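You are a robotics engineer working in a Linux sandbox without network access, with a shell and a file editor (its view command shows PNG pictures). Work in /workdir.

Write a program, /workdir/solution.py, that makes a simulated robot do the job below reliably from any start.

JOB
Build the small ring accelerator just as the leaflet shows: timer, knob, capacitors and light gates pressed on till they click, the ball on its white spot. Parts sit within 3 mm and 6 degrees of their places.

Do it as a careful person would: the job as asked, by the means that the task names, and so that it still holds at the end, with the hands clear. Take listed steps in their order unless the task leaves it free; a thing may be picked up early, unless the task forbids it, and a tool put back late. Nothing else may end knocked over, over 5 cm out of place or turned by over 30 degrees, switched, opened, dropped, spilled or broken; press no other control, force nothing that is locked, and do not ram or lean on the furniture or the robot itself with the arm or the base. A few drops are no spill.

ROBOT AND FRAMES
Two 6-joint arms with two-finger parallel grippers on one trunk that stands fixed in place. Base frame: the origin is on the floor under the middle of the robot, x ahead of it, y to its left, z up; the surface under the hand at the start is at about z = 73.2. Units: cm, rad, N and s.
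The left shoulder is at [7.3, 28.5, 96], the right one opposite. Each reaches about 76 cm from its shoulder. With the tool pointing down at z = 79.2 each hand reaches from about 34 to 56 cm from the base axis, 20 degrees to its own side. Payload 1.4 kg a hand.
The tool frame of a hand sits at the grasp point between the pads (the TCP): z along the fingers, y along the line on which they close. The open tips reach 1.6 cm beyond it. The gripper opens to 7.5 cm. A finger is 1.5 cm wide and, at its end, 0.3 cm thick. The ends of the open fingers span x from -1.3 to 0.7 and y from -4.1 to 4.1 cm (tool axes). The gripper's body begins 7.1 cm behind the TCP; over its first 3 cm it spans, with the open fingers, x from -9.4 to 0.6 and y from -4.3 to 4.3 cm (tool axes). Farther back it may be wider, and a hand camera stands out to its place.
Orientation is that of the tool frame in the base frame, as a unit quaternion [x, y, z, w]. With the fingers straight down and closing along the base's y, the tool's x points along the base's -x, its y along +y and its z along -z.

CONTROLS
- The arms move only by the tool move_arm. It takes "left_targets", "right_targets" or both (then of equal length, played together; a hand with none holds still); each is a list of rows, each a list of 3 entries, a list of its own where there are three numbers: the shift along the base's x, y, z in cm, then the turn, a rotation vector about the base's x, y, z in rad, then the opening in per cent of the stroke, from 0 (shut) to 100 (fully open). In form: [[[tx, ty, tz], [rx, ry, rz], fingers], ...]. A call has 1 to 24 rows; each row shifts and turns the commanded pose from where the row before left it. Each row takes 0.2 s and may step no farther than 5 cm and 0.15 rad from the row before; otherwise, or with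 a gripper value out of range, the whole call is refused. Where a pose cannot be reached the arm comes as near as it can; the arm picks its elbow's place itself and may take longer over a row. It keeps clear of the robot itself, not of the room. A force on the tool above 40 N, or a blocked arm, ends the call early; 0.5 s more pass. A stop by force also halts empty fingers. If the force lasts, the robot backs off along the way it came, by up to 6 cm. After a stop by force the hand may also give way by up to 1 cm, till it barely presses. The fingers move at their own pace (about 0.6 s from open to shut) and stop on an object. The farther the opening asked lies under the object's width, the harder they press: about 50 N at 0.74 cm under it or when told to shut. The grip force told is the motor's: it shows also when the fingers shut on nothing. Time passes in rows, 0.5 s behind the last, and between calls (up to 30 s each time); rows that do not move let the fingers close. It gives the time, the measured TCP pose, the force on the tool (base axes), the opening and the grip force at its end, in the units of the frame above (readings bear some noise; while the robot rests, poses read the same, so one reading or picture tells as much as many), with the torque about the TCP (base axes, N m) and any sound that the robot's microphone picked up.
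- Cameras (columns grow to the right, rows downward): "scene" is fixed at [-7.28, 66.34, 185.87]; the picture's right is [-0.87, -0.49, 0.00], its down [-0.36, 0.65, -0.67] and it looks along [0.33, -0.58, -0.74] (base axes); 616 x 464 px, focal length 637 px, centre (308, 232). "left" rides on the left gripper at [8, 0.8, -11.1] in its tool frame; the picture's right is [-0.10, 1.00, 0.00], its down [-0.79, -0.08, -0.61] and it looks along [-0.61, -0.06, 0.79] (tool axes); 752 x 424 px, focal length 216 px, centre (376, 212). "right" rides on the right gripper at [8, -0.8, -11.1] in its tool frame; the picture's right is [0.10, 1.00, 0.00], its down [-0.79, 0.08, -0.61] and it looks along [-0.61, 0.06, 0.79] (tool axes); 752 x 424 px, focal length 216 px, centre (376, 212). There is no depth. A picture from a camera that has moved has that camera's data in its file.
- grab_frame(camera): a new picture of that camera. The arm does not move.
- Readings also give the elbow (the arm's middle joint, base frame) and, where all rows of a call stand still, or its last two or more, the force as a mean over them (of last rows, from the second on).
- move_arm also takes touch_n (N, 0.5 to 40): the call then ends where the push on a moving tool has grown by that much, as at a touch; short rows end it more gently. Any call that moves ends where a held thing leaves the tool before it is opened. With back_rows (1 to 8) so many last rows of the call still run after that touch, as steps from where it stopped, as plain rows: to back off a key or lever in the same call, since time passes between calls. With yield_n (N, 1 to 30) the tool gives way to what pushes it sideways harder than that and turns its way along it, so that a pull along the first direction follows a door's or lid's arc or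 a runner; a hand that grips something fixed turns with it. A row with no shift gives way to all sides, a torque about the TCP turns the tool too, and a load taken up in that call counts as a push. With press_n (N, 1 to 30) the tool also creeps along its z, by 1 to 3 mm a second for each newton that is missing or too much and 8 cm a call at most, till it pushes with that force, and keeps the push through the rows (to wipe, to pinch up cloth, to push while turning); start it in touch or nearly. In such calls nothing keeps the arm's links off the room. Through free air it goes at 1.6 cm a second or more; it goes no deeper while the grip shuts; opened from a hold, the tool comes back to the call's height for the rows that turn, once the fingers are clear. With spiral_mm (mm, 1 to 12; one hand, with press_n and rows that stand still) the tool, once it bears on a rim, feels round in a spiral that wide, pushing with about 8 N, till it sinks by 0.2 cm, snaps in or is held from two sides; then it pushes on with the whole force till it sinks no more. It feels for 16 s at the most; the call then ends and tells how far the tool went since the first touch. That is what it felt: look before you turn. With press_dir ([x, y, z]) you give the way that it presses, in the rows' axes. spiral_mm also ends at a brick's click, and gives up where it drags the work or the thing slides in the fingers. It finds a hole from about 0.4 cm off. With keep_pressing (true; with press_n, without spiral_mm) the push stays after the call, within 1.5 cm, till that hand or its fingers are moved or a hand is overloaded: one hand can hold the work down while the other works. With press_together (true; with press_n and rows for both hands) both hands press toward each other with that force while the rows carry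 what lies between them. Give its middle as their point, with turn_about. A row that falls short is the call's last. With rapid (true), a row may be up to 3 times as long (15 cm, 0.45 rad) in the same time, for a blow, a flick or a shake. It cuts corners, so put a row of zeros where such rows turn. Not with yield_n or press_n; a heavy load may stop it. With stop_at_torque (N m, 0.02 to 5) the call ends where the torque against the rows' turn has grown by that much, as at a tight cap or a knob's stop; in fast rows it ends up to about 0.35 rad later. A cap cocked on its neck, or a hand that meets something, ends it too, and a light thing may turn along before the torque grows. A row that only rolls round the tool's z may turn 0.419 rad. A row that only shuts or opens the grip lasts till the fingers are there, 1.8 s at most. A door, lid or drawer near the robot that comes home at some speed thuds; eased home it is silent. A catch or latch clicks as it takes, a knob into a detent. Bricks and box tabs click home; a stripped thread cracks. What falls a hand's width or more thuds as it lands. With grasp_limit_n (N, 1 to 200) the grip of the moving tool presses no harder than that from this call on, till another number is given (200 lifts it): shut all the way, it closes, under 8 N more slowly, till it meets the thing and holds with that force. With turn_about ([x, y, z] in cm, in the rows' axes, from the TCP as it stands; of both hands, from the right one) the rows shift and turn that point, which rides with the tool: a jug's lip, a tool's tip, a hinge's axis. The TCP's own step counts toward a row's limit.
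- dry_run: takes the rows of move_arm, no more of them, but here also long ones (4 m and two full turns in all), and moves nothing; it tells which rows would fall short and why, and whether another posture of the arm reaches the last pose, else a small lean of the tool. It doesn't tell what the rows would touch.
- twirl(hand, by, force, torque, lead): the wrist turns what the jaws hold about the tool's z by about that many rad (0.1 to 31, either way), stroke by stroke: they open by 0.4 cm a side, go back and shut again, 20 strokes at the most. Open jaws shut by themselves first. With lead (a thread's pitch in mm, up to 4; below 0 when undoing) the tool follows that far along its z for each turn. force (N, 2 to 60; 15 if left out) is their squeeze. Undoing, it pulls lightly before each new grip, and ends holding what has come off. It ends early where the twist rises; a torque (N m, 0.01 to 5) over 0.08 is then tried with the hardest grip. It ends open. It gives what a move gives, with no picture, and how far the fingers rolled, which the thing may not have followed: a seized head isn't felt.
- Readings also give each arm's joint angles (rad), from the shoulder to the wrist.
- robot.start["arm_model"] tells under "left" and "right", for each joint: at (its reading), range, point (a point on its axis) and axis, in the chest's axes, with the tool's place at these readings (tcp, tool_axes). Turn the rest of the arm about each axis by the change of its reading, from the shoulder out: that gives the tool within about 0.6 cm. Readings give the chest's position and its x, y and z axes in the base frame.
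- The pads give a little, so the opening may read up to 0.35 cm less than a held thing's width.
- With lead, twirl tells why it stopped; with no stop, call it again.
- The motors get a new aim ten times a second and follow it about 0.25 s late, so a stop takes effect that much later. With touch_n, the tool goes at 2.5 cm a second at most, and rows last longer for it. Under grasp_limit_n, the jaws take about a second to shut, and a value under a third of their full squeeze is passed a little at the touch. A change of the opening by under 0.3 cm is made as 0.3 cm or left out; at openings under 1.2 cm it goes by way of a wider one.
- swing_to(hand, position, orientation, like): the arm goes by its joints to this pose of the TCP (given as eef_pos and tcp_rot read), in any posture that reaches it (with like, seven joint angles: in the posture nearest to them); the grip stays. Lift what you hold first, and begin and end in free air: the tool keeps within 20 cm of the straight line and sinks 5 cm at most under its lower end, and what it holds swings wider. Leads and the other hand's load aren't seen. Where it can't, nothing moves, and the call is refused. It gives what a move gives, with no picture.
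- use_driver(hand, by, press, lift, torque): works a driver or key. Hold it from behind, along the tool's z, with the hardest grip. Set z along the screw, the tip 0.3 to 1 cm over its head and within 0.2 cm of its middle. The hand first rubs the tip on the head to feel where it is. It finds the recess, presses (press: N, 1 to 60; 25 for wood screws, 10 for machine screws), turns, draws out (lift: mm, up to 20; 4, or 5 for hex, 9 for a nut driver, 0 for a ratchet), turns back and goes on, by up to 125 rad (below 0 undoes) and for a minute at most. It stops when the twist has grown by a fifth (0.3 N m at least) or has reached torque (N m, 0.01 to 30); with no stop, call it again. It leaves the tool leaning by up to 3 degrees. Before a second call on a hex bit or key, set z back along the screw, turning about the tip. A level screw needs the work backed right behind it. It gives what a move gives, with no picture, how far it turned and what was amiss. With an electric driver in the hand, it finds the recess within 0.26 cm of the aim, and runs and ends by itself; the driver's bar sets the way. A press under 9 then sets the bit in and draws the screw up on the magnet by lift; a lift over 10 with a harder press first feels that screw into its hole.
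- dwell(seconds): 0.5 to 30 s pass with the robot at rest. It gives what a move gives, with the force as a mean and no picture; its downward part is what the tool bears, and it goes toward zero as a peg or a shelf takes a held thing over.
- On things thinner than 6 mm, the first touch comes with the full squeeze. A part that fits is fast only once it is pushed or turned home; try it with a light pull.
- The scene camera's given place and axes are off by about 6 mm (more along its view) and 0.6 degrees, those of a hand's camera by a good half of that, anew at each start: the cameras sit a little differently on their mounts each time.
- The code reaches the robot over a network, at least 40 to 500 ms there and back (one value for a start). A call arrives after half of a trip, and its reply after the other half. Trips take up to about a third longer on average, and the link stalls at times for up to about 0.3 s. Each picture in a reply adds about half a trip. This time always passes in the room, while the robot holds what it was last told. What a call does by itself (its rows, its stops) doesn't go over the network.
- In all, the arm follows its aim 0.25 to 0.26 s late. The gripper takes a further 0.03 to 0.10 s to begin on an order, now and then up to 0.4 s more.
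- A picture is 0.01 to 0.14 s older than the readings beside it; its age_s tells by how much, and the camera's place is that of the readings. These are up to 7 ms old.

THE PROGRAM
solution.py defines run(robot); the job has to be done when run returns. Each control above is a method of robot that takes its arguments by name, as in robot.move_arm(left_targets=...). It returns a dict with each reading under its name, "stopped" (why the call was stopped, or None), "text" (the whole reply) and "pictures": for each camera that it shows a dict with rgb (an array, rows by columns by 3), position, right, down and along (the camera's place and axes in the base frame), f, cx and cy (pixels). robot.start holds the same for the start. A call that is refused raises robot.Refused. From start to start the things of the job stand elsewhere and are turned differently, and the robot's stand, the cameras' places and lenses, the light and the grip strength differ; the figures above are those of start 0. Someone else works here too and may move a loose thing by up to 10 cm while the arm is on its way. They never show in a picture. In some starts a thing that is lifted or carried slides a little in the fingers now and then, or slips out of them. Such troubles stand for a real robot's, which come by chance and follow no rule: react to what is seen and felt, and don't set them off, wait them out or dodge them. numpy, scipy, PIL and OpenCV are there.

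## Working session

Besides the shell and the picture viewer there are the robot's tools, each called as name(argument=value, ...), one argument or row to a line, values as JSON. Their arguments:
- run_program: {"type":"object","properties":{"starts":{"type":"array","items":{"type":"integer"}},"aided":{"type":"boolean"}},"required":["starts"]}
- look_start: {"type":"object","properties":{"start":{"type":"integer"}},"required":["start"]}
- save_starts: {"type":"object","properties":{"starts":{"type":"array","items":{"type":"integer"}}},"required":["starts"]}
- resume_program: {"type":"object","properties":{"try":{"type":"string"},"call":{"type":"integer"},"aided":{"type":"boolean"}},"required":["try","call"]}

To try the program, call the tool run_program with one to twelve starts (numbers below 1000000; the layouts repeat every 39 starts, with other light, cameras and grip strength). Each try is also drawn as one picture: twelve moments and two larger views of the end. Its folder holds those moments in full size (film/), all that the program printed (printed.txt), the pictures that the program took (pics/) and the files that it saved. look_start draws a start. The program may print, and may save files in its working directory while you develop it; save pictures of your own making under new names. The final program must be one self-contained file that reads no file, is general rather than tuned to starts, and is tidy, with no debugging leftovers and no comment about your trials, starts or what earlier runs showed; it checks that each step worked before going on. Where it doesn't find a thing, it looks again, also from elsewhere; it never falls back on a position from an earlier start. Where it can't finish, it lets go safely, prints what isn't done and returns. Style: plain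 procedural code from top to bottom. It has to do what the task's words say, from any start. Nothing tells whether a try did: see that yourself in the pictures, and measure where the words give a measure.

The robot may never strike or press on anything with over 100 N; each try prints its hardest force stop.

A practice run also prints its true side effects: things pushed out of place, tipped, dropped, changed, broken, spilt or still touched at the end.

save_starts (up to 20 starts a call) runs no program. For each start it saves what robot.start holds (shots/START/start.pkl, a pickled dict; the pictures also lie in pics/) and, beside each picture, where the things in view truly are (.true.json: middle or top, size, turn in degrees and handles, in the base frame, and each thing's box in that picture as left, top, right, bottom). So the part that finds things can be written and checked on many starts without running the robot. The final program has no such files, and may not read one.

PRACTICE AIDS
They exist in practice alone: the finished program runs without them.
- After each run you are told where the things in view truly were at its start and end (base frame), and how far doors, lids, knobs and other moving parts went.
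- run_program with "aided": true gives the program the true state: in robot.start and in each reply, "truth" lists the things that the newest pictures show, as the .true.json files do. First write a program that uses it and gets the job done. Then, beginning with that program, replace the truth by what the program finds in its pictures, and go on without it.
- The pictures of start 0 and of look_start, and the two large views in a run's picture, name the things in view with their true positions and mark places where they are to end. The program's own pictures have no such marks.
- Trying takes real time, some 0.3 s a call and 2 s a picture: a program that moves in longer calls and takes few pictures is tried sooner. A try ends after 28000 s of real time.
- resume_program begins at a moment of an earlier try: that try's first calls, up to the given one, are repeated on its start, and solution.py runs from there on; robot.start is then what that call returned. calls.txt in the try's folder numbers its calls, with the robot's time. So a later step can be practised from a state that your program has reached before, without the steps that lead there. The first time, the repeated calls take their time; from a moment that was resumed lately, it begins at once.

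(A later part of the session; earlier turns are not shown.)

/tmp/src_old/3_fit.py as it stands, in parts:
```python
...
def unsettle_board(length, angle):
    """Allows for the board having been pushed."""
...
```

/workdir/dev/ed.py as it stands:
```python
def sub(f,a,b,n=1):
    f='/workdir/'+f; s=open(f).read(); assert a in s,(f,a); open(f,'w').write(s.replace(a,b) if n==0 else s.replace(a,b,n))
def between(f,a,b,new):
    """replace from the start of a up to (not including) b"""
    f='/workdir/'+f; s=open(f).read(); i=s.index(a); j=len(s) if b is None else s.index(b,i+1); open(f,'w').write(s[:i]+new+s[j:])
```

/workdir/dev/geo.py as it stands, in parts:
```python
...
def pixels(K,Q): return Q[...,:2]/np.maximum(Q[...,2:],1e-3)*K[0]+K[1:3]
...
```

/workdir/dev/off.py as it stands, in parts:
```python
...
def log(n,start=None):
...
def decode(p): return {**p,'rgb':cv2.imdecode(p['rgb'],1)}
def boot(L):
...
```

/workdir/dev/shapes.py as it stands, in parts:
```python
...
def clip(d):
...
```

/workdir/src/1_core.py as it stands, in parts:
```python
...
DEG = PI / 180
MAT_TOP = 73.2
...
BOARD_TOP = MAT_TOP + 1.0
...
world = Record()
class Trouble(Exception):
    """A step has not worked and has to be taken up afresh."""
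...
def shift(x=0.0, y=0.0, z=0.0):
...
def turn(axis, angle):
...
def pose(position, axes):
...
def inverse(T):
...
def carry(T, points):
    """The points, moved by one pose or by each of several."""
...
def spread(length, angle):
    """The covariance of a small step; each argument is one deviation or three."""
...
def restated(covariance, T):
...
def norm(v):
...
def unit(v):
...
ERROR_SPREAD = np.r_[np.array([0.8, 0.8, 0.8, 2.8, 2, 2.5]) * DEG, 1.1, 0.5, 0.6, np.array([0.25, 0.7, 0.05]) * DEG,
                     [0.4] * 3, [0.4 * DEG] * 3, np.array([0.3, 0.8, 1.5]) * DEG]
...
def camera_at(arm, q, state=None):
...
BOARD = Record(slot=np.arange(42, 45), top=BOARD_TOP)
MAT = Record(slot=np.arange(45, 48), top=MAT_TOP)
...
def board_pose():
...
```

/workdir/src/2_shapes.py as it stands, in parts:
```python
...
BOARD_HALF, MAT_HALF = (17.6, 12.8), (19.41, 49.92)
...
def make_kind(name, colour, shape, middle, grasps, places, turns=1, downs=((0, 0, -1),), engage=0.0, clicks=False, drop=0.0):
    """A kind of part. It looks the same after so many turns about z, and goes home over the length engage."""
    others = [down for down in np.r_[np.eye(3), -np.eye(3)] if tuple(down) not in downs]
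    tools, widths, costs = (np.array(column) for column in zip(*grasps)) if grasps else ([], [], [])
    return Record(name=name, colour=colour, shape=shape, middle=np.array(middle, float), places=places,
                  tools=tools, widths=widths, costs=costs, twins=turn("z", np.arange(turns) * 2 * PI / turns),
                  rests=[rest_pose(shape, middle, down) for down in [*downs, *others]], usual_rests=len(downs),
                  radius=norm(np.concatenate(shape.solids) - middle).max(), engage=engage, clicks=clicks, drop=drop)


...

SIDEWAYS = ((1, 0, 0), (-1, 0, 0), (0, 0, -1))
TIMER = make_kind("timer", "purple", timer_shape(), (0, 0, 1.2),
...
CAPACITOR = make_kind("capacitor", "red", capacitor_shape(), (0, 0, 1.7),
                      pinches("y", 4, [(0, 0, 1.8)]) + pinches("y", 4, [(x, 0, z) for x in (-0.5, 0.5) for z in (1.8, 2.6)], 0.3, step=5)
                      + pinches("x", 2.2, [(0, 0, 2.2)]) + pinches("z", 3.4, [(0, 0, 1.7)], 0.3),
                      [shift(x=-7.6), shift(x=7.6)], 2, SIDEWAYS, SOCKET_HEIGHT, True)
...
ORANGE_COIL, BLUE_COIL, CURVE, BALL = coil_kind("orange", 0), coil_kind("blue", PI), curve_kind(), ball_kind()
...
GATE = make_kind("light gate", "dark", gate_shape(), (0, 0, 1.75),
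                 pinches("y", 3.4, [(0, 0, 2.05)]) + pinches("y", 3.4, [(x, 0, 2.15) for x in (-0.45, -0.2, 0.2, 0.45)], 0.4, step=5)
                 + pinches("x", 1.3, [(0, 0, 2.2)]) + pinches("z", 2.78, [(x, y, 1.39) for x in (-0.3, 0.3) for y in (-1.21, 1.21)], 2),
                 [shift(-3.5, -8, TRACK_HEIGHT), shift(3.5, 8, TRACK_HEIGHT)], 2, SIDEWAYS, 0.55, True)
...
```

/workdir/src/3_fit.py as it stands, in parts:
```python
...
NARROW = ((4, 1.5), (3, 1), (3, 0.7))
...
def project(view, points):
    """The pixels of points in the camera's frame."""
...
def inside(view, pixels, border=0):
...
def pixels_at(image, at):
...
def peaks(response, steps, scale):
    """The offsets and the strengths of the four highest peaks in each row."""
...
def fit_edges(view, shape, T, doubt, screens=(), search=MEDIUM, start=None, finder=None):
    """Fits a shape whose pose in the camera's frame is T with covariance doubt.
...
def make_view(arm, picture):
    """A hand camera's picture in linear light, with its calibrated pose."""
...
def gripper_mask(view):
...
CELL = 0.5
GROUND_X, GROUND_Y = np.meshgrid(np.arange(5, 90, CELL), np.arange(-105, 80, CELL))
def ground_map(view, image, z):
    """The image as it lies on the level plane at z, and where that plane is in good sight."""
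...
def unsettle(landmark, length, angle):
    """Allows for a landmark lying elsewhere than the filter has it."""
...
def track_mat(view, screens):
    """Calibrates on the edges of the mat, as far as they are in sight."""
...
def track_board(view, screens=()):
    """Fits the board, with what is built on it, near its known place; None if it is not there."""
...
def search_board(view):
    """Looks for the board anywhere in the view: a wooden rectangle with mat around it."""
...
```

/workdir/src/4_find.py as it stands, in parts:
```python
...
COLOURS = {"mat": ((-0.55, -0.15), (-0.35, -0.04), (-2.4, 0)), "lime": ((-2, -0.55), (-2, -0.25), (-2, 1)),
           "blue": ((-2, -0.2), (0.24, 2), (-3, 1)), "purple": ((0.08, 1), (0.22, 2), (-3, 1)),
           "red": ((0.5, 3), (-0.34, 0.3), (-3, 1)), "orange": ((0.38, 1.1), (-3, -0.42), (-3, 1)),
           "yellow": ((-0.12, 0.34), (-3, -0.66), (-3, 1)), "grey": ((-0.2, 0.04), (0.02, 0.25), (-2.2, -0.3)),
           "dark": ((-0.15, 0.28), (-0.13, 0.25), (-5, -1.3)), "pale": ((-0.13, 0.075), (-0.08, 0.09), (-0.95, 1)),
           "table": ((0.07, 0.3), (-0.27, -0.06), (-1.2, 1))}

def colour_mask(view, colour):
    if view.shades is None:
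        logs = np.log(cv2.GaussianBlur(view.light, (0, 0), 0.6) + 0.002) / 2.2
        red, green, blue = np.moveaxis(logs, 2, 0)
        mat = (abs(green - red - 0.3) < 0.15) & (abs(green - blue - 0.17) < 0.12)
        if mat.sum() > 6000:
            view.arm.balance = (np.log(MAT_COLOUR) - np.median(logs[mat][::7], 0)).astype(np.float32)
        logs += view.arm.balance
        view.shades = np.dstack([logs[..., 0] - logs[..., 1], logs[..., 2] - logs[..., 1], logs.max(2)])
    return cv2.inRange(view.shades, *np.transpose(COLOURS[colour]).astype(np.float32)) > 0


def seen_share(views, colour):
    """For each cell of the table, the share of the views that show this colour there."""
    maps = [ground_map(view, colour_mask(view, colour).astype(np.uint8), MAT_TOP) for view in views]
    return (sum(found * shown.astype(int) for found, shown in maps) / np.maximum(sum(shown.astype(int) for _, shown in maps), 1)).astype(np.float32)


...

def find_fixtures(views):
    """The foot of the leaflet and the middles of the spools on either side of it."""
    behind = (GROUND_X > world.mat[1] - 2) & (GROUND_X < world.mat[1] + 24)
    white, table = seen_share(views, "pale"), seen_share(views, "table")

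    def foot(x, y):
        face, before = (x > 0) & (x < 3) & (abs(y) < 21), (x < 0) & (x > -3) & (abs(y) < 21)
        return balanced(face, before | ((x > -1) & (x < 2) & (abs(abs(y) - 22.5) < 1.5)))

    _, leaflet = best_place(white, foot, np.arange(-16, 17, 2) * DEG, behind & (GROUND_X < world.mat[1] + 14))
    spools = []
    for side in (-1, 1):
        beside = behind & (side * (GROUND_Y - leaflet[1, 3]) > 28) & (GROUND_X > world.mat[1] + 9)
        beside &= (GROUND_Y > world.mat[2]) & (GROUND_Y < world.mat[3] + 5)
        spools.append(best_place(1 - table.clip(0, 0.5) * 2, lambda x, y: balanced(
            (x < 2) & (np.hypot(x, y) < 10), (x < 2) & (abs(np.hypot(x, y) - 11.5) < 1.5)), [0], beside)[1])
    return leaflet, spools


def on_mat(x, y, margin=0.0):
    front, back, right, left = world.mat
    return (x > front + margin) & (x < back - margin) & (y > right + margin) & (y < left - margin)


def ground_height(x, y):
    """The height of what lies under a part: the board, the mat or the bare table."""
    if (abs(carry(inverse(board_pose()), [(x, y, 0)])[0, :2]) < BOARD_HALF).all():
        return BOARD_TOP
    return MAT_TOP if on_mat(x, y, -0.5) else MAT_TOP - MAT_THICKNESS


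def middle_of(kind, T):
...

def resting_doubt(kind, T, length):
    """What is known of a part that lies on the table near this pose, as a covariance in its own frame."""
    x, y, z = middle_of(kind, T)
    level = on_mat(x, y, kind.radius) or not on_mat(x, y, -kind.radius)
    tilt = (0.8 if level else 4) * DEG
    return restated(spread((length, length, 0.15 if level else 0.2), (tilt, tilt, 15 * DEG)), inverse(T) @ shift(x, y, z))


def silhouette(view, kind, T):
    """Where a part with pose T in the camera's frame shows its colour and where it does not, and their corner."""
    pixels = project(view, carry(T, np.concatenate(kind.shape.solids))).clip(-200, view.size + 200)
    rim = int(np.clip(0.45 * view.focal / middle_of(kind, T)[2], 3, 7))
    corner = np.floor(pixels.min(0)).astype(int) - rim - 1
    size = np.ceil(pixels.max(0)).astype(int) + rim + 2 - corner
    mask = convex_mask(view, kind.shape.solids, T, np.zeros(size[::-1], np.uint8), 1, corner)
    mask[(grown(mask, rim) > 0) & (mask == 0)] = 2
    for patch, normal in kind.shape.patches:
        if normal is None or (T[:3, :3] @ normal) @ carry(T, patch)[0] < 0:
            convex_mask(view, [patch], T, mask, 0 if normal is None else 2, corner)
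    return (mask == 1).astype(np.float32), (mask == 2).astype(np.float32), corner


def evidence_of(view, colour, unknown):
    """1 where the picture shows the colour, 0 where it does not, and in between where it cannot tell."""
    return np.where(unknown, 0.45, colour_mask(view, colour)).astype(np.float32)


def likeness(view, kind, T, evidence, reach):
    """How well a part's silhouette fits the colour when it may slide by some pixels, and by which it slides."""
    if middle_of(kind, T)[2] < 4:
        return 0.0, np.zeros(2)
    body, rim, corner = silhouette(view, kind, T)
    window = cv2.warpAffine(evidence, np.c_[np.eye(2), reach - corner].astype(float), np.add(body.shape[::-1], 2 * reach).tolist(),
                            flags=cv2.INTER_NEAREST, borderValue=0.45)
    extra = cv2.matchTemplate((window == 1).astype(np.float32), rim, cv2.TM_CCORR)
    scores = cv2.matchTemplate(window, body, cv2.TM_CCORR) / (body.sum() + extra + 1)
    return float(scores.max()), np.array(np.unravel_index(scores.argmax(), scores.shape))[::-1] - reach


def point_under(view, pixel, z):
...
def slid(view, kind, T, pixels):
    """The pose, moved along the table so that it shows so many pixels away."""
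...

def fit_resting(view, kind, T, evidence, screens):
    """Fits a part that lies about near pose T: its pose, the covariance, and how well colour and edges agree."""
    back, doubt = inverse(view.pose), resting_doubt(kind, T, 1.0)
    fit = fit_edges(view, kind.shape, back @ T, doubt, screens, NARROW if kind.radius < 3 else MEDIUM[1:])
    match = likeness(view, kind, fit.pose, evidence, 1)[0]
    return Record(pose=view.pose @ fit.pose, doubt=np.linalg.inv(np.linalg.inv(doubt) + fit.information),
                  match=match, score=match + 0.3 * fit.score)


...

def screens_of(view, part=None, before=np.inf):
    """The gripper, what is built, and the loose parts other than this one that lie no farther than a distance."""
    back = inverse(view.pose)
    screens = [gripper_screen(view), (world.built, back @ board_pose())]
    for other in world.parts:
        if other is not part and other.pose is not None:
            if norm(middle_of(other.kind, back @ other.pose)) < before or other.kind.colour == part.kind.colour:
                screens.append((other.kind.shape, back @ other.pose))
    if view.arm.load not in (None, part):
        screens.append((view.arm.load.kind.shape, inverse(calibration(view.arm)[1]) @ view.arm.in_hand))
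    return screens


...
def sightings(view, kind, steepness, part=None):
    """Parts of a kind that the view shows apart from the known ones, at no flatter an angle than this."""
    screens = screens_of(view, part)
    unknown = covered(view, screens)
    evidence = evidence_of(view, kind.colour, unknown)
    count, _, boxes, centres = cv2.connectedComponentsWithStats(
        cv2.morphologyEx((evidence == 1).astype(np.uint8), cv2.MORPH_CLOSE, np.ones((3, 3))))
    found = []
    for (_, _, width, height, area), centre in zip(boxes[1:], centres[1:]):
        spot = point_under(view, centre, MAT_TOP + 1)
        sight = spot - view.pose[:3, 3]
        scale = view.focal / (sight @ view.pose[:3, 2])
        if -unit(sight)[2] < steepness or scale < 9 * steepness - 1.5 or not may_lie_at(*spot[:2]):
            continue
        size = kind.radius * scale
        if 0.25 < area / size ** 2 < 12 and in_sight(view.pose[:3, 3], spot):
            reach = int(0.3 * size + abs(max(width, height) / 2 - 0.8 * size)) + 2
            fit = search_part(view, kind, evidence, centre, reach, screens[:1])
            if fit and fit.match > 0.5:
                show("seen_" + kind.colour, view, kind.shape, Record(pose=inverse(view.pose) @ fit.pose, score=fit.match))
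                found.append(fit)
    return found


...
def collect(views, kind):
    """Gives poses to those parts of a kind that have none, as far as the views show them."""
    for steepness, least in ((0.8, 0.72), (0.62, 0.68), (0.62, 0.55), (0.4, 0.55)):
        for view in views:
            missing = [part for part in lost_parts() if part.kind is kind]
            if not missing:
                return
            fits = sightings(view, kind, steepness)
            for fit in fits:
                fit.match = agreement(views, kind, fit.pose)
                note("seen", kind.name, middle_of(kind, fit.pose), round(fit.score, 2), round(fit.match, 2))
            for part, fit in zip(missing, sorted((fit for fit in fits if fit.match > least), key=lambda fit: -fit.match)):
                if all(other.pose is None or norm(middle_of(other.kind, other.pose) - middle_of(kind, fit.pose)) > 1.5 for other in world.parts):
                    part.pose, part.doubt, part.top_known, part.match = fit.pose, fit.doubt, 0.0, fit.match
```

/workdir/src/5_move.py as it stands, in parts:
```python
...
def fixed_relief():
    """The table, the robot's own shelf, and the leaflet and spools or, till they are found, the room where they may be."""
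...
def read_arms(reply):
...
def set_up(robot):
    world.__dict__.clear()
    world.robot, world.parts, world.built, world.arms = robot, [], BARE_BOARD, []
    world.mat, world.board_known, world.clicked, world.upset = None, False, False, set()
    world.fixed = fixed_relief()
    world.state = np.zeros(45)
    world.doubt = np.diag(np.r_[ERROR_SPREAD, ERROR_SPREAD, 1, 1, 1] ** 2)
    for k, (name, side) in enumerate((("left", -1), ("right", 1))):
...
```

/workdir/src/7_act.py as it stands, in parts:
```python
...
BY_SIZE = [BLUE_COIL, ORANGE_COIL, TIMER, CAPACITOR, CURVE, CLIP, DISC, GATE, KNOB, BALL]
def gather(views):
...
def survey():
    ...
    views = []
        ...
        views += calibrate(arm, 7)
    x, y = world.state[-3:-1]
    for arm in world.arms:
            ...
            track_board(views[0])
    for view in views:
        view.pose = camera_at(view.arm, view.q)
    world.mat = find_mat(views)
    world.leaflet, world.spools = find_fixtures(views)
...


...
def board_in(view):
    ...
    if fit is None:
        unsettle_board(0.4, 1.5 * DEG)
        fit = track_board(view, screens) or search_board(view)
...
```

```bash
cd /workdir && cat > dev/e1.py <<'E'
from ed import *
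f='src/4_find.py'
sub(f,'def colour_mask(view, colour):\n','def colour_mask(view, colour, shadow=0.0):\n    """The pixels of a colour, which may lie in a shadow so deep."""\n')
sub(f,"    return cv2.inRange(view.shades, *np.transpose(COLOURS[colour]).astype(np.float32)) > 0",
"    low, high = np.transpose(COLOURS[colour])\n    return cv2.inRange(view.shades, low - [0, 0, shadow], high) > 0")
between(f,'def seen_share','def find_fixtures','''def seen_share(views, colour, unseen=0.0):
    """For each cell of the table, the share of the views that show this colour there."""
    maps = [ground_map(view, colour_mask(view, colour).astype(np.uint8), MAT_TOP) for view in views]
    hits, looks = sum(found * shown.astype(int) for found, shown in maps), sum(shown.astype(int) for _, shown in maps)
    return np.where(looks, hits / np.maximum(looks, 1), unseen).astype(np.float32)


def find_mat(views):
    """Finds the mat, calibrates on its edges, and gives its front, back, right and left limit."""
    size = [round(2 * half / CELL) | 1 for half in MAT_HALF]
    cover = cv2.blur(seen_share(views, "mat", 0.5), size, borderType=cv2.BORDER_CONSTANT)
    at = np.unravel_index(cover.argmax(), cover.shape)
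    world.state[MAT.slot] = GROUND_X[at], GROUND_Y[at], 0
    if sum(track_mat(view, screens_of(view)) for view in views) < 3:
        raise Trouble("the mat is not to be found")
    for view in views:
        view.pose = camera_at(view.arm, view.q)
    return [middle + side * half for middle, half in zip(world.state[MAT.slot], MAT_HALF) for side in (-1, 1)]


''')
between(f,'def on_mat','def ground_height','''def on_mat(x, y, margin=0.0):
    x0, y0, yaw = world.state[MAT.slot]
    x, y = x - x0, y - y0
    return (abs(x + yaw * y) < MAT_HALF[0] - margin) & (abs(y - yaw * x) < MAT_HALF[1] - margin)


def on_board(x, y, margin=0.0):
    return (abs(carry(inverse(board_pose()), [(x, y, 0)])[0, :2]) + margin < BOARD_HALF).all()


''')
sub(f,"    if (abs(carry(inverse(board_pose()), [(x, y, 0)])[0, :2]) < BOARD_HALF).all():\n        return BOARD_TOP","    if on_board(x, y):\n        return BOARD_TOP")
between(f,'def resting_doubt','def silhouette','''def resting_doubt(kind, T, length):
    """What is known of a part that lies about near this pose, as a covariance in its own frame."""
    x, y, z = middle_of(kind, T)
    if on_board(x, y, -0.8 * kind.radius):
        height, tilt = 0.7, 12 * DEG
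    elif on_mat(x, y, -kind.radius) and not on_mat(x, y, kind.radius):
        height, tilt = 0.2, 4 * DEG
    else:
        height, tilt = 0.15, 0.8 * DEG
    return restated(spread((length, length, height), (tilt, tilt, 15 * DEG)), inverse(T) @ shift(x, y, z))


''')
between(f,'def evidence_of','def likeness','''def evidence_of(view, colour, unknown, shadow=0.0):
    """1 where the picture shows the colour, 0 where it does not, and in between where it cannot tell."""
    return np.where(unknown, 0.45, colour_mask(view, colour, shadow)).astype(np.float32)


''')
between(f,'def fit_resting','def screens_of','''def colour_candidates(view, kind, evidence, edges, reach):
    """Where the part's colour ends, across each sample of its silhouette."""
    body, rim, corner = silhouette(view, kind, edges.pose)
    near = edges.pixels[:, None] - corner + np.array([[-2], [2]]) * edges.normals[:, None]
    inward = pixels_at(body, near) * pixels_at(rim, near)[:, ::-1]
    steps = np.arange(-reach - 3, reach + 3.01)
    profile = pixels_at(evidence, edges.pixels[:, None] + steps[:, None] * edges.normals[:, None])
    fall = (profile[:, :-4] + profile[:, 1:-3] - profile[:, 3:-1] - profile[:, 4:]) / 2
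    return peaks((inward[:, :1] - inward[:, 1:]) * fall - 0.6, steps[2:-2], 2.0)


def lamp_vote(view, kind, T):
    """1 if the red lamp of a light gate shows where this pose has it, -1 if it ought to but does not."""
    lamp = carry(T, [(0, 0, 2.85)])[0]
    pixel = project(view, lamp)
    if kind is not GATE or unit(lamp) @ T[:3, 2] > -0.15 or not inside(view, pixel, 4):
        return 0
    u, v = pixel.round().astype(int)
    red, blue, _ = np.moveaxis(view.shades[v - 2:v + 3, u - 2:u + 3], 2, 0)
    return 0 if gripper_mask(view)[v, u] else 1 if (red + blue.clip(None, 0)).max() > 0.25 else -1


def rated(view, kind, fit, doubt, evidence):
    """Adds to a fit its covariance, how well the colour matches, and its merit on the whole."""
    fit.doubt = np.linalg.inv(np.linalg.inv(doubt) + fit.information)
    fit.match = likeness(view, kind, fit.pose, evidence, 1)[0]
    fit.merit = fit.match + 0.4 * fit.score + 0.06 * lamp_vote(view, kind, fit.pose)
    return fit


def fit_part(view, kind, T, doubt, evidence, screens, start=None):
    """Fits a part near pose T in the camera's frame: roughly by its colour, then finely by its edges."""
    scale = view.focal / max(middle_of(kind, T)[2], 5)
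    search = [(int(reach * scale) + 3, reach * scale / 2 + 1) for reach in (0.9, 0.4)]
    rough = fit_edges(view, kind.shape, T, doubt, (), search, start, partial(colour_candidates, view, kind, evidence))
    return rated(view, kind, fit_edges(view, kind.shape, T, doubt, screens, NARROW, rough.pose), doubt, evidence)


def fit_resting(view, kind, T, evidence, screens):
    """Fits a part that lies about near pose T."""
    fit = fit_part(view, kind, inverse(view.pose) @ T, resting_doubt(kind, T, 1.0), evidence, screens)
    fit.pose = view.pose @ fit.pose
    return fit


def search_part(view, kind, evidence, pixel, reach, screens, any_rest):
    """The best of all ways in which a part may lie near a pixel."""
    back, found = inverse(view.pose), []
    for rests in (kind.rests[:kind.usual_rests], kind.rests[kind.usual_rests:] if any_rest else []):
        tries = []
        for rest in rests:
            x, y, _ = point_under(view, pixel, MAT_TOP + middle_of(kind, rest)[2])
            yaws = np.arange(0, 360 / (len(kind.twins) if abs(rest[2, 2]) > 0.9 else 1), 15) * DEG
            poses = shift(x, y, ground_height(x, y)) @ turn("z", yaws) @ rest
            matches, slides = zip(*(likeness(view, kind, back @ T, evidence, reach) for T in poses))
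            best = matches >= np.maximum(np.roll(matches, 1), np.roll(matches, -1)).clip(0.35)
            tries += [(matches[k], slid(view, kind, poses[k], slides[k])) for k in np.flatnonzero(best)]
        fits = [fit_resting(view, kind, T, evidence, screens) for _, T in sorted(tries, key=lambda t: -t[0])[:5]]
        for fit in fits:
            fit.merit -= 0.05 * bool(found)
        found += fits
        if found and max(fit.match for fit in found) > 0.8:
            break
    return max(found, key=lambda fit: fit.merit, default=None)


''')
sub(f,"search_part(view, kind, evidence, centre, reach, screens[:1])","search_part(view, kind, evidence, centre, reach, screens[:1], kind.name in world.upset)")
sub(f,"round(fit.score, 2), round(fit.match, 2))","round(fit.merit, 2), round(fit.match, 2))")
f='src/2_shapes.py'
sub(f,"SIDEWAYS = ((1, 0, 0), (-1, 0, 0), (0, 0, -1))","SIDEWAYS = ((1, 0, 0), (0, 0, -1))")
sub(f,"    others = [down for down in np.r_[np.eye(3), -np.eye(3)] if tuple(down) not in downs]\n",
"    others = [down for down in np.r_[np.eye(3), -np.eye(3)[2 * (turns > 1):]] if tuple(down) not in downs]\n")
f='src/5_move.py'
sub(f,"np.zeros(45)","np.zeros(48)")
sub(f,"np.r_[ERROR_SPREAD, ERROR_SPREAD, 1, 1, 1]","np.r_[ERROR_SPREAD, ERROR_SPREAD, 1, 1, 1, 1, 1, DEG]")
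f='src/7_act.py'
sub(f,"x, y = world.state[-3:-1]","x, y, _ = world.state[BOARD.slot]")
sub(f,"unsettle_board(0.4, 1.5 * DEG)","unsettle(BOARD, 0.4, 1.5 * DEG)")
sub(f,"""    for view in views:
        view.pose = camera_at(view.arm, view.q)
    world.mat""","""    for view in views:
        view.pose = camera_at(view.arm, view.q)
    world.mat""")
E
cd dev && python e1.py && ../mk.sh dev/t_a.py && cat > t.py <<'E'
# offline: the survey's detection on logged views: t.py run start...
from off import *
import time
NAMES={'track curve':'track curve','lock clip':'lock clip','running ball':'ball','light gate':'light gate','film capacitor':'capacitor','orange coil stage':'orange coil','blue coil stage':'blue coil'}
S.note=lambda *a:None
def old_state(x): return np.r_[x,0,0,0] if len(x)==45 else x
def resurvey(r,s):
    L=log(r,s); boot(L); V=[]
    for e in L[1:]:
        if e['call']!='grab_frame': read_arms(e); continue
        c=e['args']['camera']
        if c=='scene': continue
        v=make_view(world.arms[c=='right'],decode(e['pictures'][c])); v.truth=e.get('truth')
        if not world.board_known: world.board_known=bool(search_board(v))
        else: track_board(v) or search_board(v)
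        V.append(v)
        if len(V)==23: break
    V=V[-8:][::-1]+V[1:-8]
    for v in V: v.pose=camera_at(v.arm,v.q)
    world.mat=find_mat(V); world.leaflet,world.spools=find_fixtures(V); world.fixed=fixed_relief()
    world.parts=[Record(kind=k,pose=None,last=None,place=None,blame=0,stops=0) for k in BY_SIZE for _ in k.places or [0]]
    gather(V)
    return L,V
def true_frame(L):
    b=[t for t in L[0]['truth'] if t['name']=='ring board'][0]; return shift(*b['centre'][:2],BOARD_TOP)@turn('z',b['yaw']*DEG)@inverse(board_pose())
def box_middle(k,T): return carry(T,[(lambda a:(a.min(0)+a.max(0))/2)(np.concatenate(k.shape.solids))])[0]
if __name__=='__main__':
  ims=[]
  for s in map(int,sys.argv[2:]):
    t=time.time(); L,V=resurvey(int(sys.argv[1]),s); print(s,world.state[42:]*[1,1,57,1,1,57],round(time.time()-t))
    b=[t for t in L[0]['truth'] if t['name']=='ring board'][0]; TB=shift(*(b['centre'][:2]-world.state[42:44]))
    tr=[t for e in L for t in e.get('truth',[])]; out=[]
    for p in world.parts:
        if p.pose is None: out.append(p.kind.name[:5]+':MISSING'); continue
        c=box_middle(p.kind,TB@p.pose)
        d,t=min([(norm(np.array(t['centre'])-c),t) for t in tr if NAMES.get(t['name'])==p.kind.name]+[(9,None)],key=lambda a:a[0])
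        o=f"{p.kind.name[-5:]}:{p.match:.2f}"+(f"/{d:.1f}" if d<3 else '')+(f"/{p.top_known:.1f}" if p.kind is CAPACITOR else '')
        if d<3 and p.kind is GATE: o+=f"/y{(np.arctan2(-p.pose[1,2],-p.pose[0,2])/DEG-t['yaw']+180)%360-180:.0f}/z{p.pose[2,2]:.1f}"
        if d<3 and p.kind is CURVE: o+=f"/y{(np.arctan2(p.pose[1,0],p.pose[0,0])/DEG-t['yaw']+180)%360-180:.0f}"
        out.append(o)
    print('  ',' '.join(out))
    pickle.dump({k:v for k,v in vars(world).items() if k in('state','doubt','mat','leaflet','spools')}|{'poses':[p.pose for p in world.parts]},open(f'/tmp/prep{s}.pkl','wb'))
E
(python t.py 8 0 5 6 7 > /tmp/a.txt 2>&1 &  python t.py 8 8 15 16 19 > /tmp/b.txt 2>&1; wait; cat /tmp/a.txt /tmp/b.txt)
```

```text
2108 solution.py
0 [ 40.2  -33.84 -92.44  36.31 -34.32   0.3 ] 10
    coil:0.70/0.3  coil:0.80/0.2 timer:0.81 citor:0.83/0.0 citor:0.81/0.5/1.1 curve:0.76/0.2/y0 curve:0.93/0.2/y0 curve:0.87/0.2/y0 curve:0.89/0.1/y1  clip:0.76/0.2  clip:0.89/0.2  clip:0.86/0.2  clip:0.72/0.3  clip:0.65/0.3  clip:0.64/0.3  disc:0.89  gate:0.81/0.2/y0/z0.0  gate:0.61/0.1/y3/z-0.0 knob:0.80 ball:0.83/0.6
5 [ 45.76 -19.75 -89.91  45.66 -19.8   -0.39] 10
    coil:0.85/0.3  coil:0.85/0.3 timer:0.82 citor:0.89/0.5/0.8 citor:0.87/0.6/1.2 curve:0.94/0.3/y0 curve:0.82/0.2/y-0 curve:0.79/0.2/y-0 curve:0.76/1.9/y-12  clip:0.92/0.3  clip:0.83/0.3  clip:0.89/0.4  clip:0.78/0.4  clip:0.89/0.2  clip:0.85/0.4  disc:0.85 light:MISSING light:MISSING knob:0.72 ball:0.84/0.5
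6 [ 35.04  -7.27 -93.6   36.46  -9.3    0.22] 9
    coil:0.72/0.1  coil:0.78/0.2 timer:0.82 citor:0.85/0.3/0.3 citor:0.88/1.2 curve:0.93/0.2/y1 curve:0.96/0.1/y1 curve:0.89/0.2/y0 curve:0.83/0.2/y1  clip:0.79/0.2  clip:0.78/0.2  clip:0.87/0.2  clip:0.86/0.2  clip:0.90/0.1  clip:0.68/0.2  disc:0.86  gate:0.82/0.1/y0/z-0.0  gate:0.68/0.1/y-0/z-0.0 knob:0.75 ball:0.85/0.3
7 [ 40.42 -23.48 -93.53  40.56 -24.37   0.27] 12
    coil:0.83/0.1  coil:0.83/0.1 timer:0.77 citor:0.88/0.7 citor:0.84/0.1/1.0 curve:0.88/0.9/y0 curve:0.80/1.1/y1 curve:0.86/0.4/y1 curve:0.89/0.5/y0  clip:0.80/0.3  clip:0.75/0.7  clip:0.73/0.6  clip:0.85/0.4  clip:0.84/0.5  clip:0.79/0.4  disc:0.84  gate:0.75/0.1/y1/z-0.0  gate:0.68/0.3/y-90/z-0.0 knob:0.91 ball:0.85/0.3
8 [ 31.83  -9.65 -85.31  34.99   0.52  -0.13] 10
    coil:0.71/0.2  coil:0.83/0.1 timer:0.76 citor:0.92/0.3/0.5 citor:0.84/1.0 curve:0.93/0.1/y-0 curve:0.89/0.1/y-0 curve:0.89/0.1/y0 curve:0.89/0.1/y-0  clip:0.74/0.2  clip:0.87/0.1  clip:0.88/0.2  clip:0.71/0.2  clip:0.70/0.2 lock :MISSING  disc:0.89  gate:0.78/0.1/y0/z-0.0  gate:0.72/0.1/y1/z-0.0 knob:0.88 ball:0.74/0.3
15 [ 47.66 -19.01 -89.61  47.07 -19.25   0.28] 10
    coil:0.85/0.2  coil:0.72/0.2 timer:0.80 citor:0.88/1.1 citor:0.85/0.4/1.0 curve:0.74/0.4/y0 curve:0.94/0.2/y0 curve:0.90/0.3/y0 curve:0.87/0.2/y-0  clip:0.90/0.3  clip:0.79/0.2  clip:0.90/0.2  clip:0.88/0.3  clip:0.87/0.2 lock :MISSING  disc:0.88  gate:0.83/0.3/y-1/z0.0  gate:0.69/0.3/y0/z0.0 knob:0.85 ball:0.82/0.3
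16 [44.29  6.14  0.45 44.79 10.32 -0.09] 8
    coil:0.79/0.1  coil:0.79/0.2 timer:0.76 citor:0.91/0.2 citor:0.80/1.0 curve:0.94/0.2/y-0 curve:0.91/0.1/y-0 curve:0.92/0.1/y-0 curve:0.92/0.1/y0  clip:0.87/0.2  clip:0.85/0.2  clip:0.80/0.2  clip:0.85/0.2  clip:0.86/0.2  clip:0.75/0.2  disc:0.89  gate:0.70/0.2/y-1/z0.0  gate:0.69/0.2/y-2/z0.0 knob:0.75 ball:0.86/0.2
19 [ 32.97 -29.8  -90.71  35.76 -29.52   0.02] 12
    coil:0.76/0.5  coil:0.76/0.1 timer:0.74 citor:0.89/0.1/1.1 citor:0.68/0.3/0.0 curve:0.84/0.3/y1 curve:0.92/0.2/y0 curve:0.80/0.3/y-0 curve:0.80/0.3/y-1  clip:0.89/0.1  clip:0.84/0.2  clip:0.78/0.1  clip:0.75/0.2  clip:0.87/0.2  clip:0.85/0.1  disc:0.79  gate:0.65/0.2/y1/z-0.0 light:MISSING knob:0.72 ball:0.77/0.2
```

```bash
cd /workdir/dev && cat > t3.py <<'E'
from t import *
S.note=lambda *a: print(*a) if a[0]=='learn' and a[2]=='mat' else None
L,V=resurvey(8,7)
U=np.r_[[DEG]*6,[1]*3,[DEG]*3,[1]*3,[DEG]*6]; x=world.state
print((x[:21]/U)[np.r_[0:12,18:21]],(x[21:42]/U)[np.r_[0:12,18:21]])
print([(t['centre'],t['yaw']) for t in L[0]['truth'] if 'curve' in t['name'] or 'board' in t['name']])
print([box_middle(CURVE,p.pose) for p in world.parts if p.kind is CURVE])
E
python t3.py
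```

```text
learn right mat 0.94 70 chi 1.6 [ 40.55 -24.09   0.01]
learn right mat 0.9 56 chi 0.4 [ 40.57 -24.07   0.01]
learn right mat 0.93 92 chi 2.0 [ 40.54 -24.04   0.01]
learn right mat 0.95 99 chi 1.5 [ 40.51 -24.02   0.01]
learn left mat 0.86 122 chi 21.9 [ 40.49 -24.13   0.01]
learn left mat 0.91 110 chi 41.2 [ 40.61 -24.38   0.01]
learn left mat 0.88 111 chi 122.0 [ 40.66 -24.46   0.  ]
learn left mat 0.83 107 chi 27.9 [ 40.54 -24.39   0.01]
learn right mat 1.0 59 chi 4.1 [ 40.55 -24.39   0.01]
learn right mat 0.94 100 chi 2.2 [ 40.56 -24.39   0.01]
learn right mat 0.91 122 chi 3.6 [ 40.56 -24.38   0.01]
learn right mat 0.88 110 chi 0.3 [ 40.56 -24.38   0.01]
learn right mat 0.89 112 chi 1.9 [ 40.56 -24.38   0.01]
learn right mat 0.85 100 chi 1.0 [ 40.56 -24.38   0.01]
learn right mat 0.94 121 chi 2.0 [ 40.55 -24.38   0.01]
learn left mat 0.93 103 chi 158.7 [ 40.58 -24.41   0.  ]
learn left mat 0.92 112 chi 102.9 [ 40.56 -24.37   0.  ]
learn left mat 0.84 103 chi 139.7 [ 40.62 -24.4    0.  ]
learn left mat 0.91 125 chi 62.9 [ 40.52 -24.34   0.01]
learn left mat 0.87 110 chi 36.0 [ 40.56 -24.33   0.01]
learn left mat 0.9 146 chi 10.8 [ 40.56 -24.37   0.  ]
learn left mat 0.9 111 chi 99.0 [ 40.58 -24.47   0.  ]
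[ 1.01 -3.05  0.12  4.43  0.87  0.25  1.38 -0.06 -1.4   0.37 -1.49 -0.    0.03  1.69 -0.  ] [ 0.55  0.75  0.01 -2.46  0.87 -2.58 -1.47  0.27  0.12  0.01 -1.25  0.   -0.16 -0.18  0.75]
[([40.9, -23.8, 74.7], -94.0), ([26.8, 6.2, 74.5], -8.0), ([35.1, 8.7, 74.5], 4.0), ([43.6, 5.0, 74.5], -2.0), ([57.9, 2.9, 74.5], -75.0)]
[array([42.71,  4.53, 74.79]), array([34.03,  8.24, 74.92]), array([57.13,  3.18, 74.81]), array([26.1 ,  6.95, 74.71])]
```

```bash
cd /workdir && wc -l src/* && cat mk.sh && cat src/1_core.py
```

```text
  208 src/1_core.py
  341 src/2_shapes.py
  331 src/3_fit.py
  321 src/4_find.py
  360 src/5_move.py
  140 src/6_plan.py
  310 src/7_act.py
 2011 total
#!/bin/bash
# mk.sh [extra files]: development build
cd /workdir; cat src/*.py "$@" dev/hooks.py > solution.py; python -m py_compile solution.py && wc -l solution.py
"""Builds the small ring accelerator from its kit.

The hand cameras find the board and the parts by their colours and edges. Pictures of the
board also calibrate each arm. A planner picks grasps, with stops on the mat where a part
has to be turned over or handed to the other arm. Lengths are in cm, angles in rad.
"""
import itertools
from functools import partial
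from types import SimpleNamespace as Record

import cv2
import numpy as np
from scipy.spatial import ConvexHull
from scipy.spatial.transform import Rotation

PI = np.pi
DEG = PI / 180
MAT_TOP = 73.2
MAT_THICKNESS = 0.2
BOARD_TOP = MAT_TOP + 1.0
STROKE = 7.5

world = Record()


class Trouble(Exception):
    """A step has not worked and has to be taken up afresh."""


# ---------------------------------------------------------------- poses (4 x 4 matrices)

def shift(x=0.0, y=0.0, z=0.0):
    x, y, z = np.broadcast_arrays(x, y, z)
    T = np.tile(np.eye(4), x.shape + (1, 1))
    T[..., 0, 3], T[..., 1, 3], T[..., 2, 3] = x, y, z
    return T


def turn(axis, angle):
    i, j = {"x": (1, 2), "y": (2, 0), "z": (0, 1)}[axis]
    T = np.tile(np.eye(4), np.shape(angle) + (1, 1))
    T[..., i, i] = T[..., j, j] = np.cos(angle)
    T[..., j, i] = np.sin(angle)
    T[..., i, j] = -np.sin(angle)
    return T


def pose(position, axes):
    T = np.eye(4)
    u, _, v = np.linalg.svd(np.asarray(axes, float))
    T[:3, :3], T[:3, 3] = u @ v, position
    return T


def inverse(T):
    return np.linalg.inv(T)


def carry(T, points):
    """The points, moved by one pose or by each of several."""
    return np.asarray(points, float) @ np.swapaxes(T[..., :3, :3], -1, -2) + T[..., None, :3, 3]


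def nudge(step):
    """The pose of a shift and a rotation vector."""
    T = shift(*step[:3])
    T[:3, :3] = cv2.Rodrigues(np.array(step[3:], float))[0]
    return T


def gap(A, B):
    """The shift and rotation vector that lead from A to B, in the axes of A."""
    T = inverse(A) @ B
    return np.r_[T[:3, 3], Rotation.from_matrix(T[:3, :3]).as_rotvec()]


def stride(A, B):
    """The shift and rotation vector that lead from A to B, in the outer axes."""
    return (gap(A, B).reshape(2, 3) @ A[:3, :3].T).ravel()


def moved(T, step):
    """The pose after a shift and a turn about its own origin, in the outer axes."""
    return shift(*(T[:3, 3] + step[:3])) @ nudge(np.r_[0, 0, 0, step[3:]]) @ shift(*-T[:3, 3]) @ T


def adjoint(T):
    """Takes a small step from the inner axes of T to the outer ones."""
    R = T[:3, :3]
    return np.block([[R, np.cross(T[:3, 3], R.T).T], [np.zeros((3, 3)), R]])


def spread(length, angle):
    """The covariance of a small step; each argument is one deviation or three."""
    return np.diag(np.r_[np.broadcast_to(length, 3), np.broadcast_to(angle, 3)] ** 2)


def restated(covariance, T):
    return adjoint(T) @ covariance @ adjoint(T).T


def norm(v):
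    return np.linalg.norm(v, axis=-1)


def unit(v):
    return v / np.maximum(norm(v), 1e-9)[..., None]


# ---------------------------------------------------------------- the arms' kinematics

JOINT_RANGE = np.array([[-2.57, 3.0], [-1.52, 2.04], [0.05, 3.04], [-1.525, 1.525], [0.045, 3.09], [-2.05, 2.05]])
# With its elbow any straighter than this, the arm shakes.
LEAST_ELBOW = 0.5
UPPER_ARM, FOREARM, WRIST_LINK, WRIST_TO_TCP = 26.4, (-6.0, 0, 24.5), 7.4, (4.4, 0, 16.63)
# An arm's errors: six joint offsets, its base's pose, its camera's pose, and the sag of three joints.
ERROR_SPREAD = np.r_[np.array([0.8, 0.8, 0.8, 2.8, 2, 2.5]) * DEG, 1.1, 0.5, 0.6, np.array([0.25, 0.7, 0.05]) * DEG,
                     [0.4] * 3, [0.4 * DEG] * 3, np.array([0.3, 0.8, 1.5]) * DEG]
USUAL_SAG = np.array([0.45, 0.6, 2.0]) * DEG


def link_frames(arm, q):
    """The frames of elbow, wrist pitch, wrist yaw and tool on the arm's own base."""
    q = np.moveaxis(q, -1, 0)
    elbow = turn("z", arm.side * q[0]) @ shift(x=2) @ turn("y", q[1]) @ shift(z=UPPER_ARM)
    pitch = elbow @ turn("y", q[2]) @ shift(*FOREARM)
    yaw = pitch @ turn("y", q[3]) @ shift(z=WRIST_LINK)
    tool = yaw @ turn("x", arm.side * (q[4] - PI / 2)) @ turn("z", arm.side * q[5]) @ shift(*WRIST_TO_TCP)
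    return elbow, pitch, yaw, tool


def solve_joints(arm, T, least_bend=0.0):
    """The joint angles for tool poses on the arm's own base; beyond its reach, the arm points toward them."""
    R = T[..., :3, :3]
    x, y, z = np.moveaxis(T[..., :3, 3] - R @ WRIST_TO_TCP, -1, 0)
    heading = np.arctan2(y, x)
    c, s = np.cos(heading), np.sin(heading)
    pitch = np.arctan2(c * R[..., 0, 2] + s * R[..., 1, 2], R[..., 2, 2]) % (2 * PI)
    across = [c * R[..., 1, k] - s * R[..., 0, k] for k in range(3)]
    out = np.hypot(x, y) - 2 - WRIST_LINK * np.sin(pitch)
    up = z - WRIST_LINK * np.cos(pitch)
    fore = norm(FOREARM)
    cosine = (out ** 2 + up ** 2 - UPPER_ARM ** 2 - fore ** 2) / (2 * UPPER_ARM * fore)
    bend = np.arccos(np.clip(cosine, -1, np.cos(least_bend)))
    shoulder = np.arctan2(out, up) - np.arctan2(fore * np.sin(bend), UPPER_ARM + fore * np.cos(bend))
    elbow = bend - np.arctan2(FOREARM[0], FOREARM[2])
    return np.stack([arm.side * heading, shoulder, elbow, pitch - shoulder - elbow,
                     PI / 2 - arm.side * np.arcsin(np.clip(across[2], -1, 1)),
                     arm.side * np.arctan2(across[0], across[1])], -1)


def calibration(arm, state=None):
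    """The arm's true base, its true camera mount and all its errors."""
    errors = (world.state if state is None else state)[arm.slot]
    return arm.base @ nudge(errors[6:12]), arm.mount @ nudge(errors[12:18]), errors


def joint_errors(errors, q):
    """How far the joints truly stand from their readings: offsets, and sag under the arm's weight."""
    leans = np.sin(np.cumsum(q[..., 1:4], -1) - [0, 0.24, 0]) * [0.87, 0.55, 0.19]
    result = np.zeros(np.shape(q)) + errors[:6]
    result[..., 1:4] += np.cumsum(leans[..., ::-1], -1)[..., ::-1] * (USUAL_SAG + errors[18:])
    return result


def true_frames(arm, q, state=None):
    base, _, errors = calibration(arm, state)
    return [base @ frame for frame in link_frames(arm, q + joint_errors(errors, q))]


def tool_at(arm, q, state=None):
    """Where the tool truly is at these joint readings."""
    return true_frames(arm, q, state)[3]


def camera_at(arm, q, state=None):
    return tool_at(arm, q, state) @ calibration(arm, state)[1]


def joints_for(arm, T, least_bend=0.0):
    """The joint readings at which the tool truly has these poses."""
    base, _, errors = calibration(arm)
    q = solve_joints(arm, inverse(base) @ T, least_bend)
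    return q - joint_errors(errors, q - joint_errors(errors, q))


def nearest_joints(arm, T):
    """The joint readings for these poses, or for the nearest ones that the arm can take."""
    return joints_for(arm, T, 0.24).clip(*JOINT_RANGE.T)


def slack(q):
    """How far the joints stay from their limits; below zero where they cannot be had."""
    return np.minimum(np.minimum(q - JOINT_RANGE[:, 0], JOINT_RANGE[:, 1] - q).min(-1), q[..., 2] - LEAST_ELBOW)


# The landmarks lie level; the filter's state holds their x, y and yaw behind the errors of both arms.
BOARD = Record(slot=np.arange(42, 45), top=BOARD_TOP)
MAT = Record(slot=np.arange(45, 48), top=MAT_TOP)


def landmark_pose(landmark, state=None):
    x, y, yaw = (world.state if state is None else state)[landmark.slot]
    return shift(x, y, landmark.top) @ turn("z", yaw)


def board_pose():
    return landmark_pose(BOARD)
```

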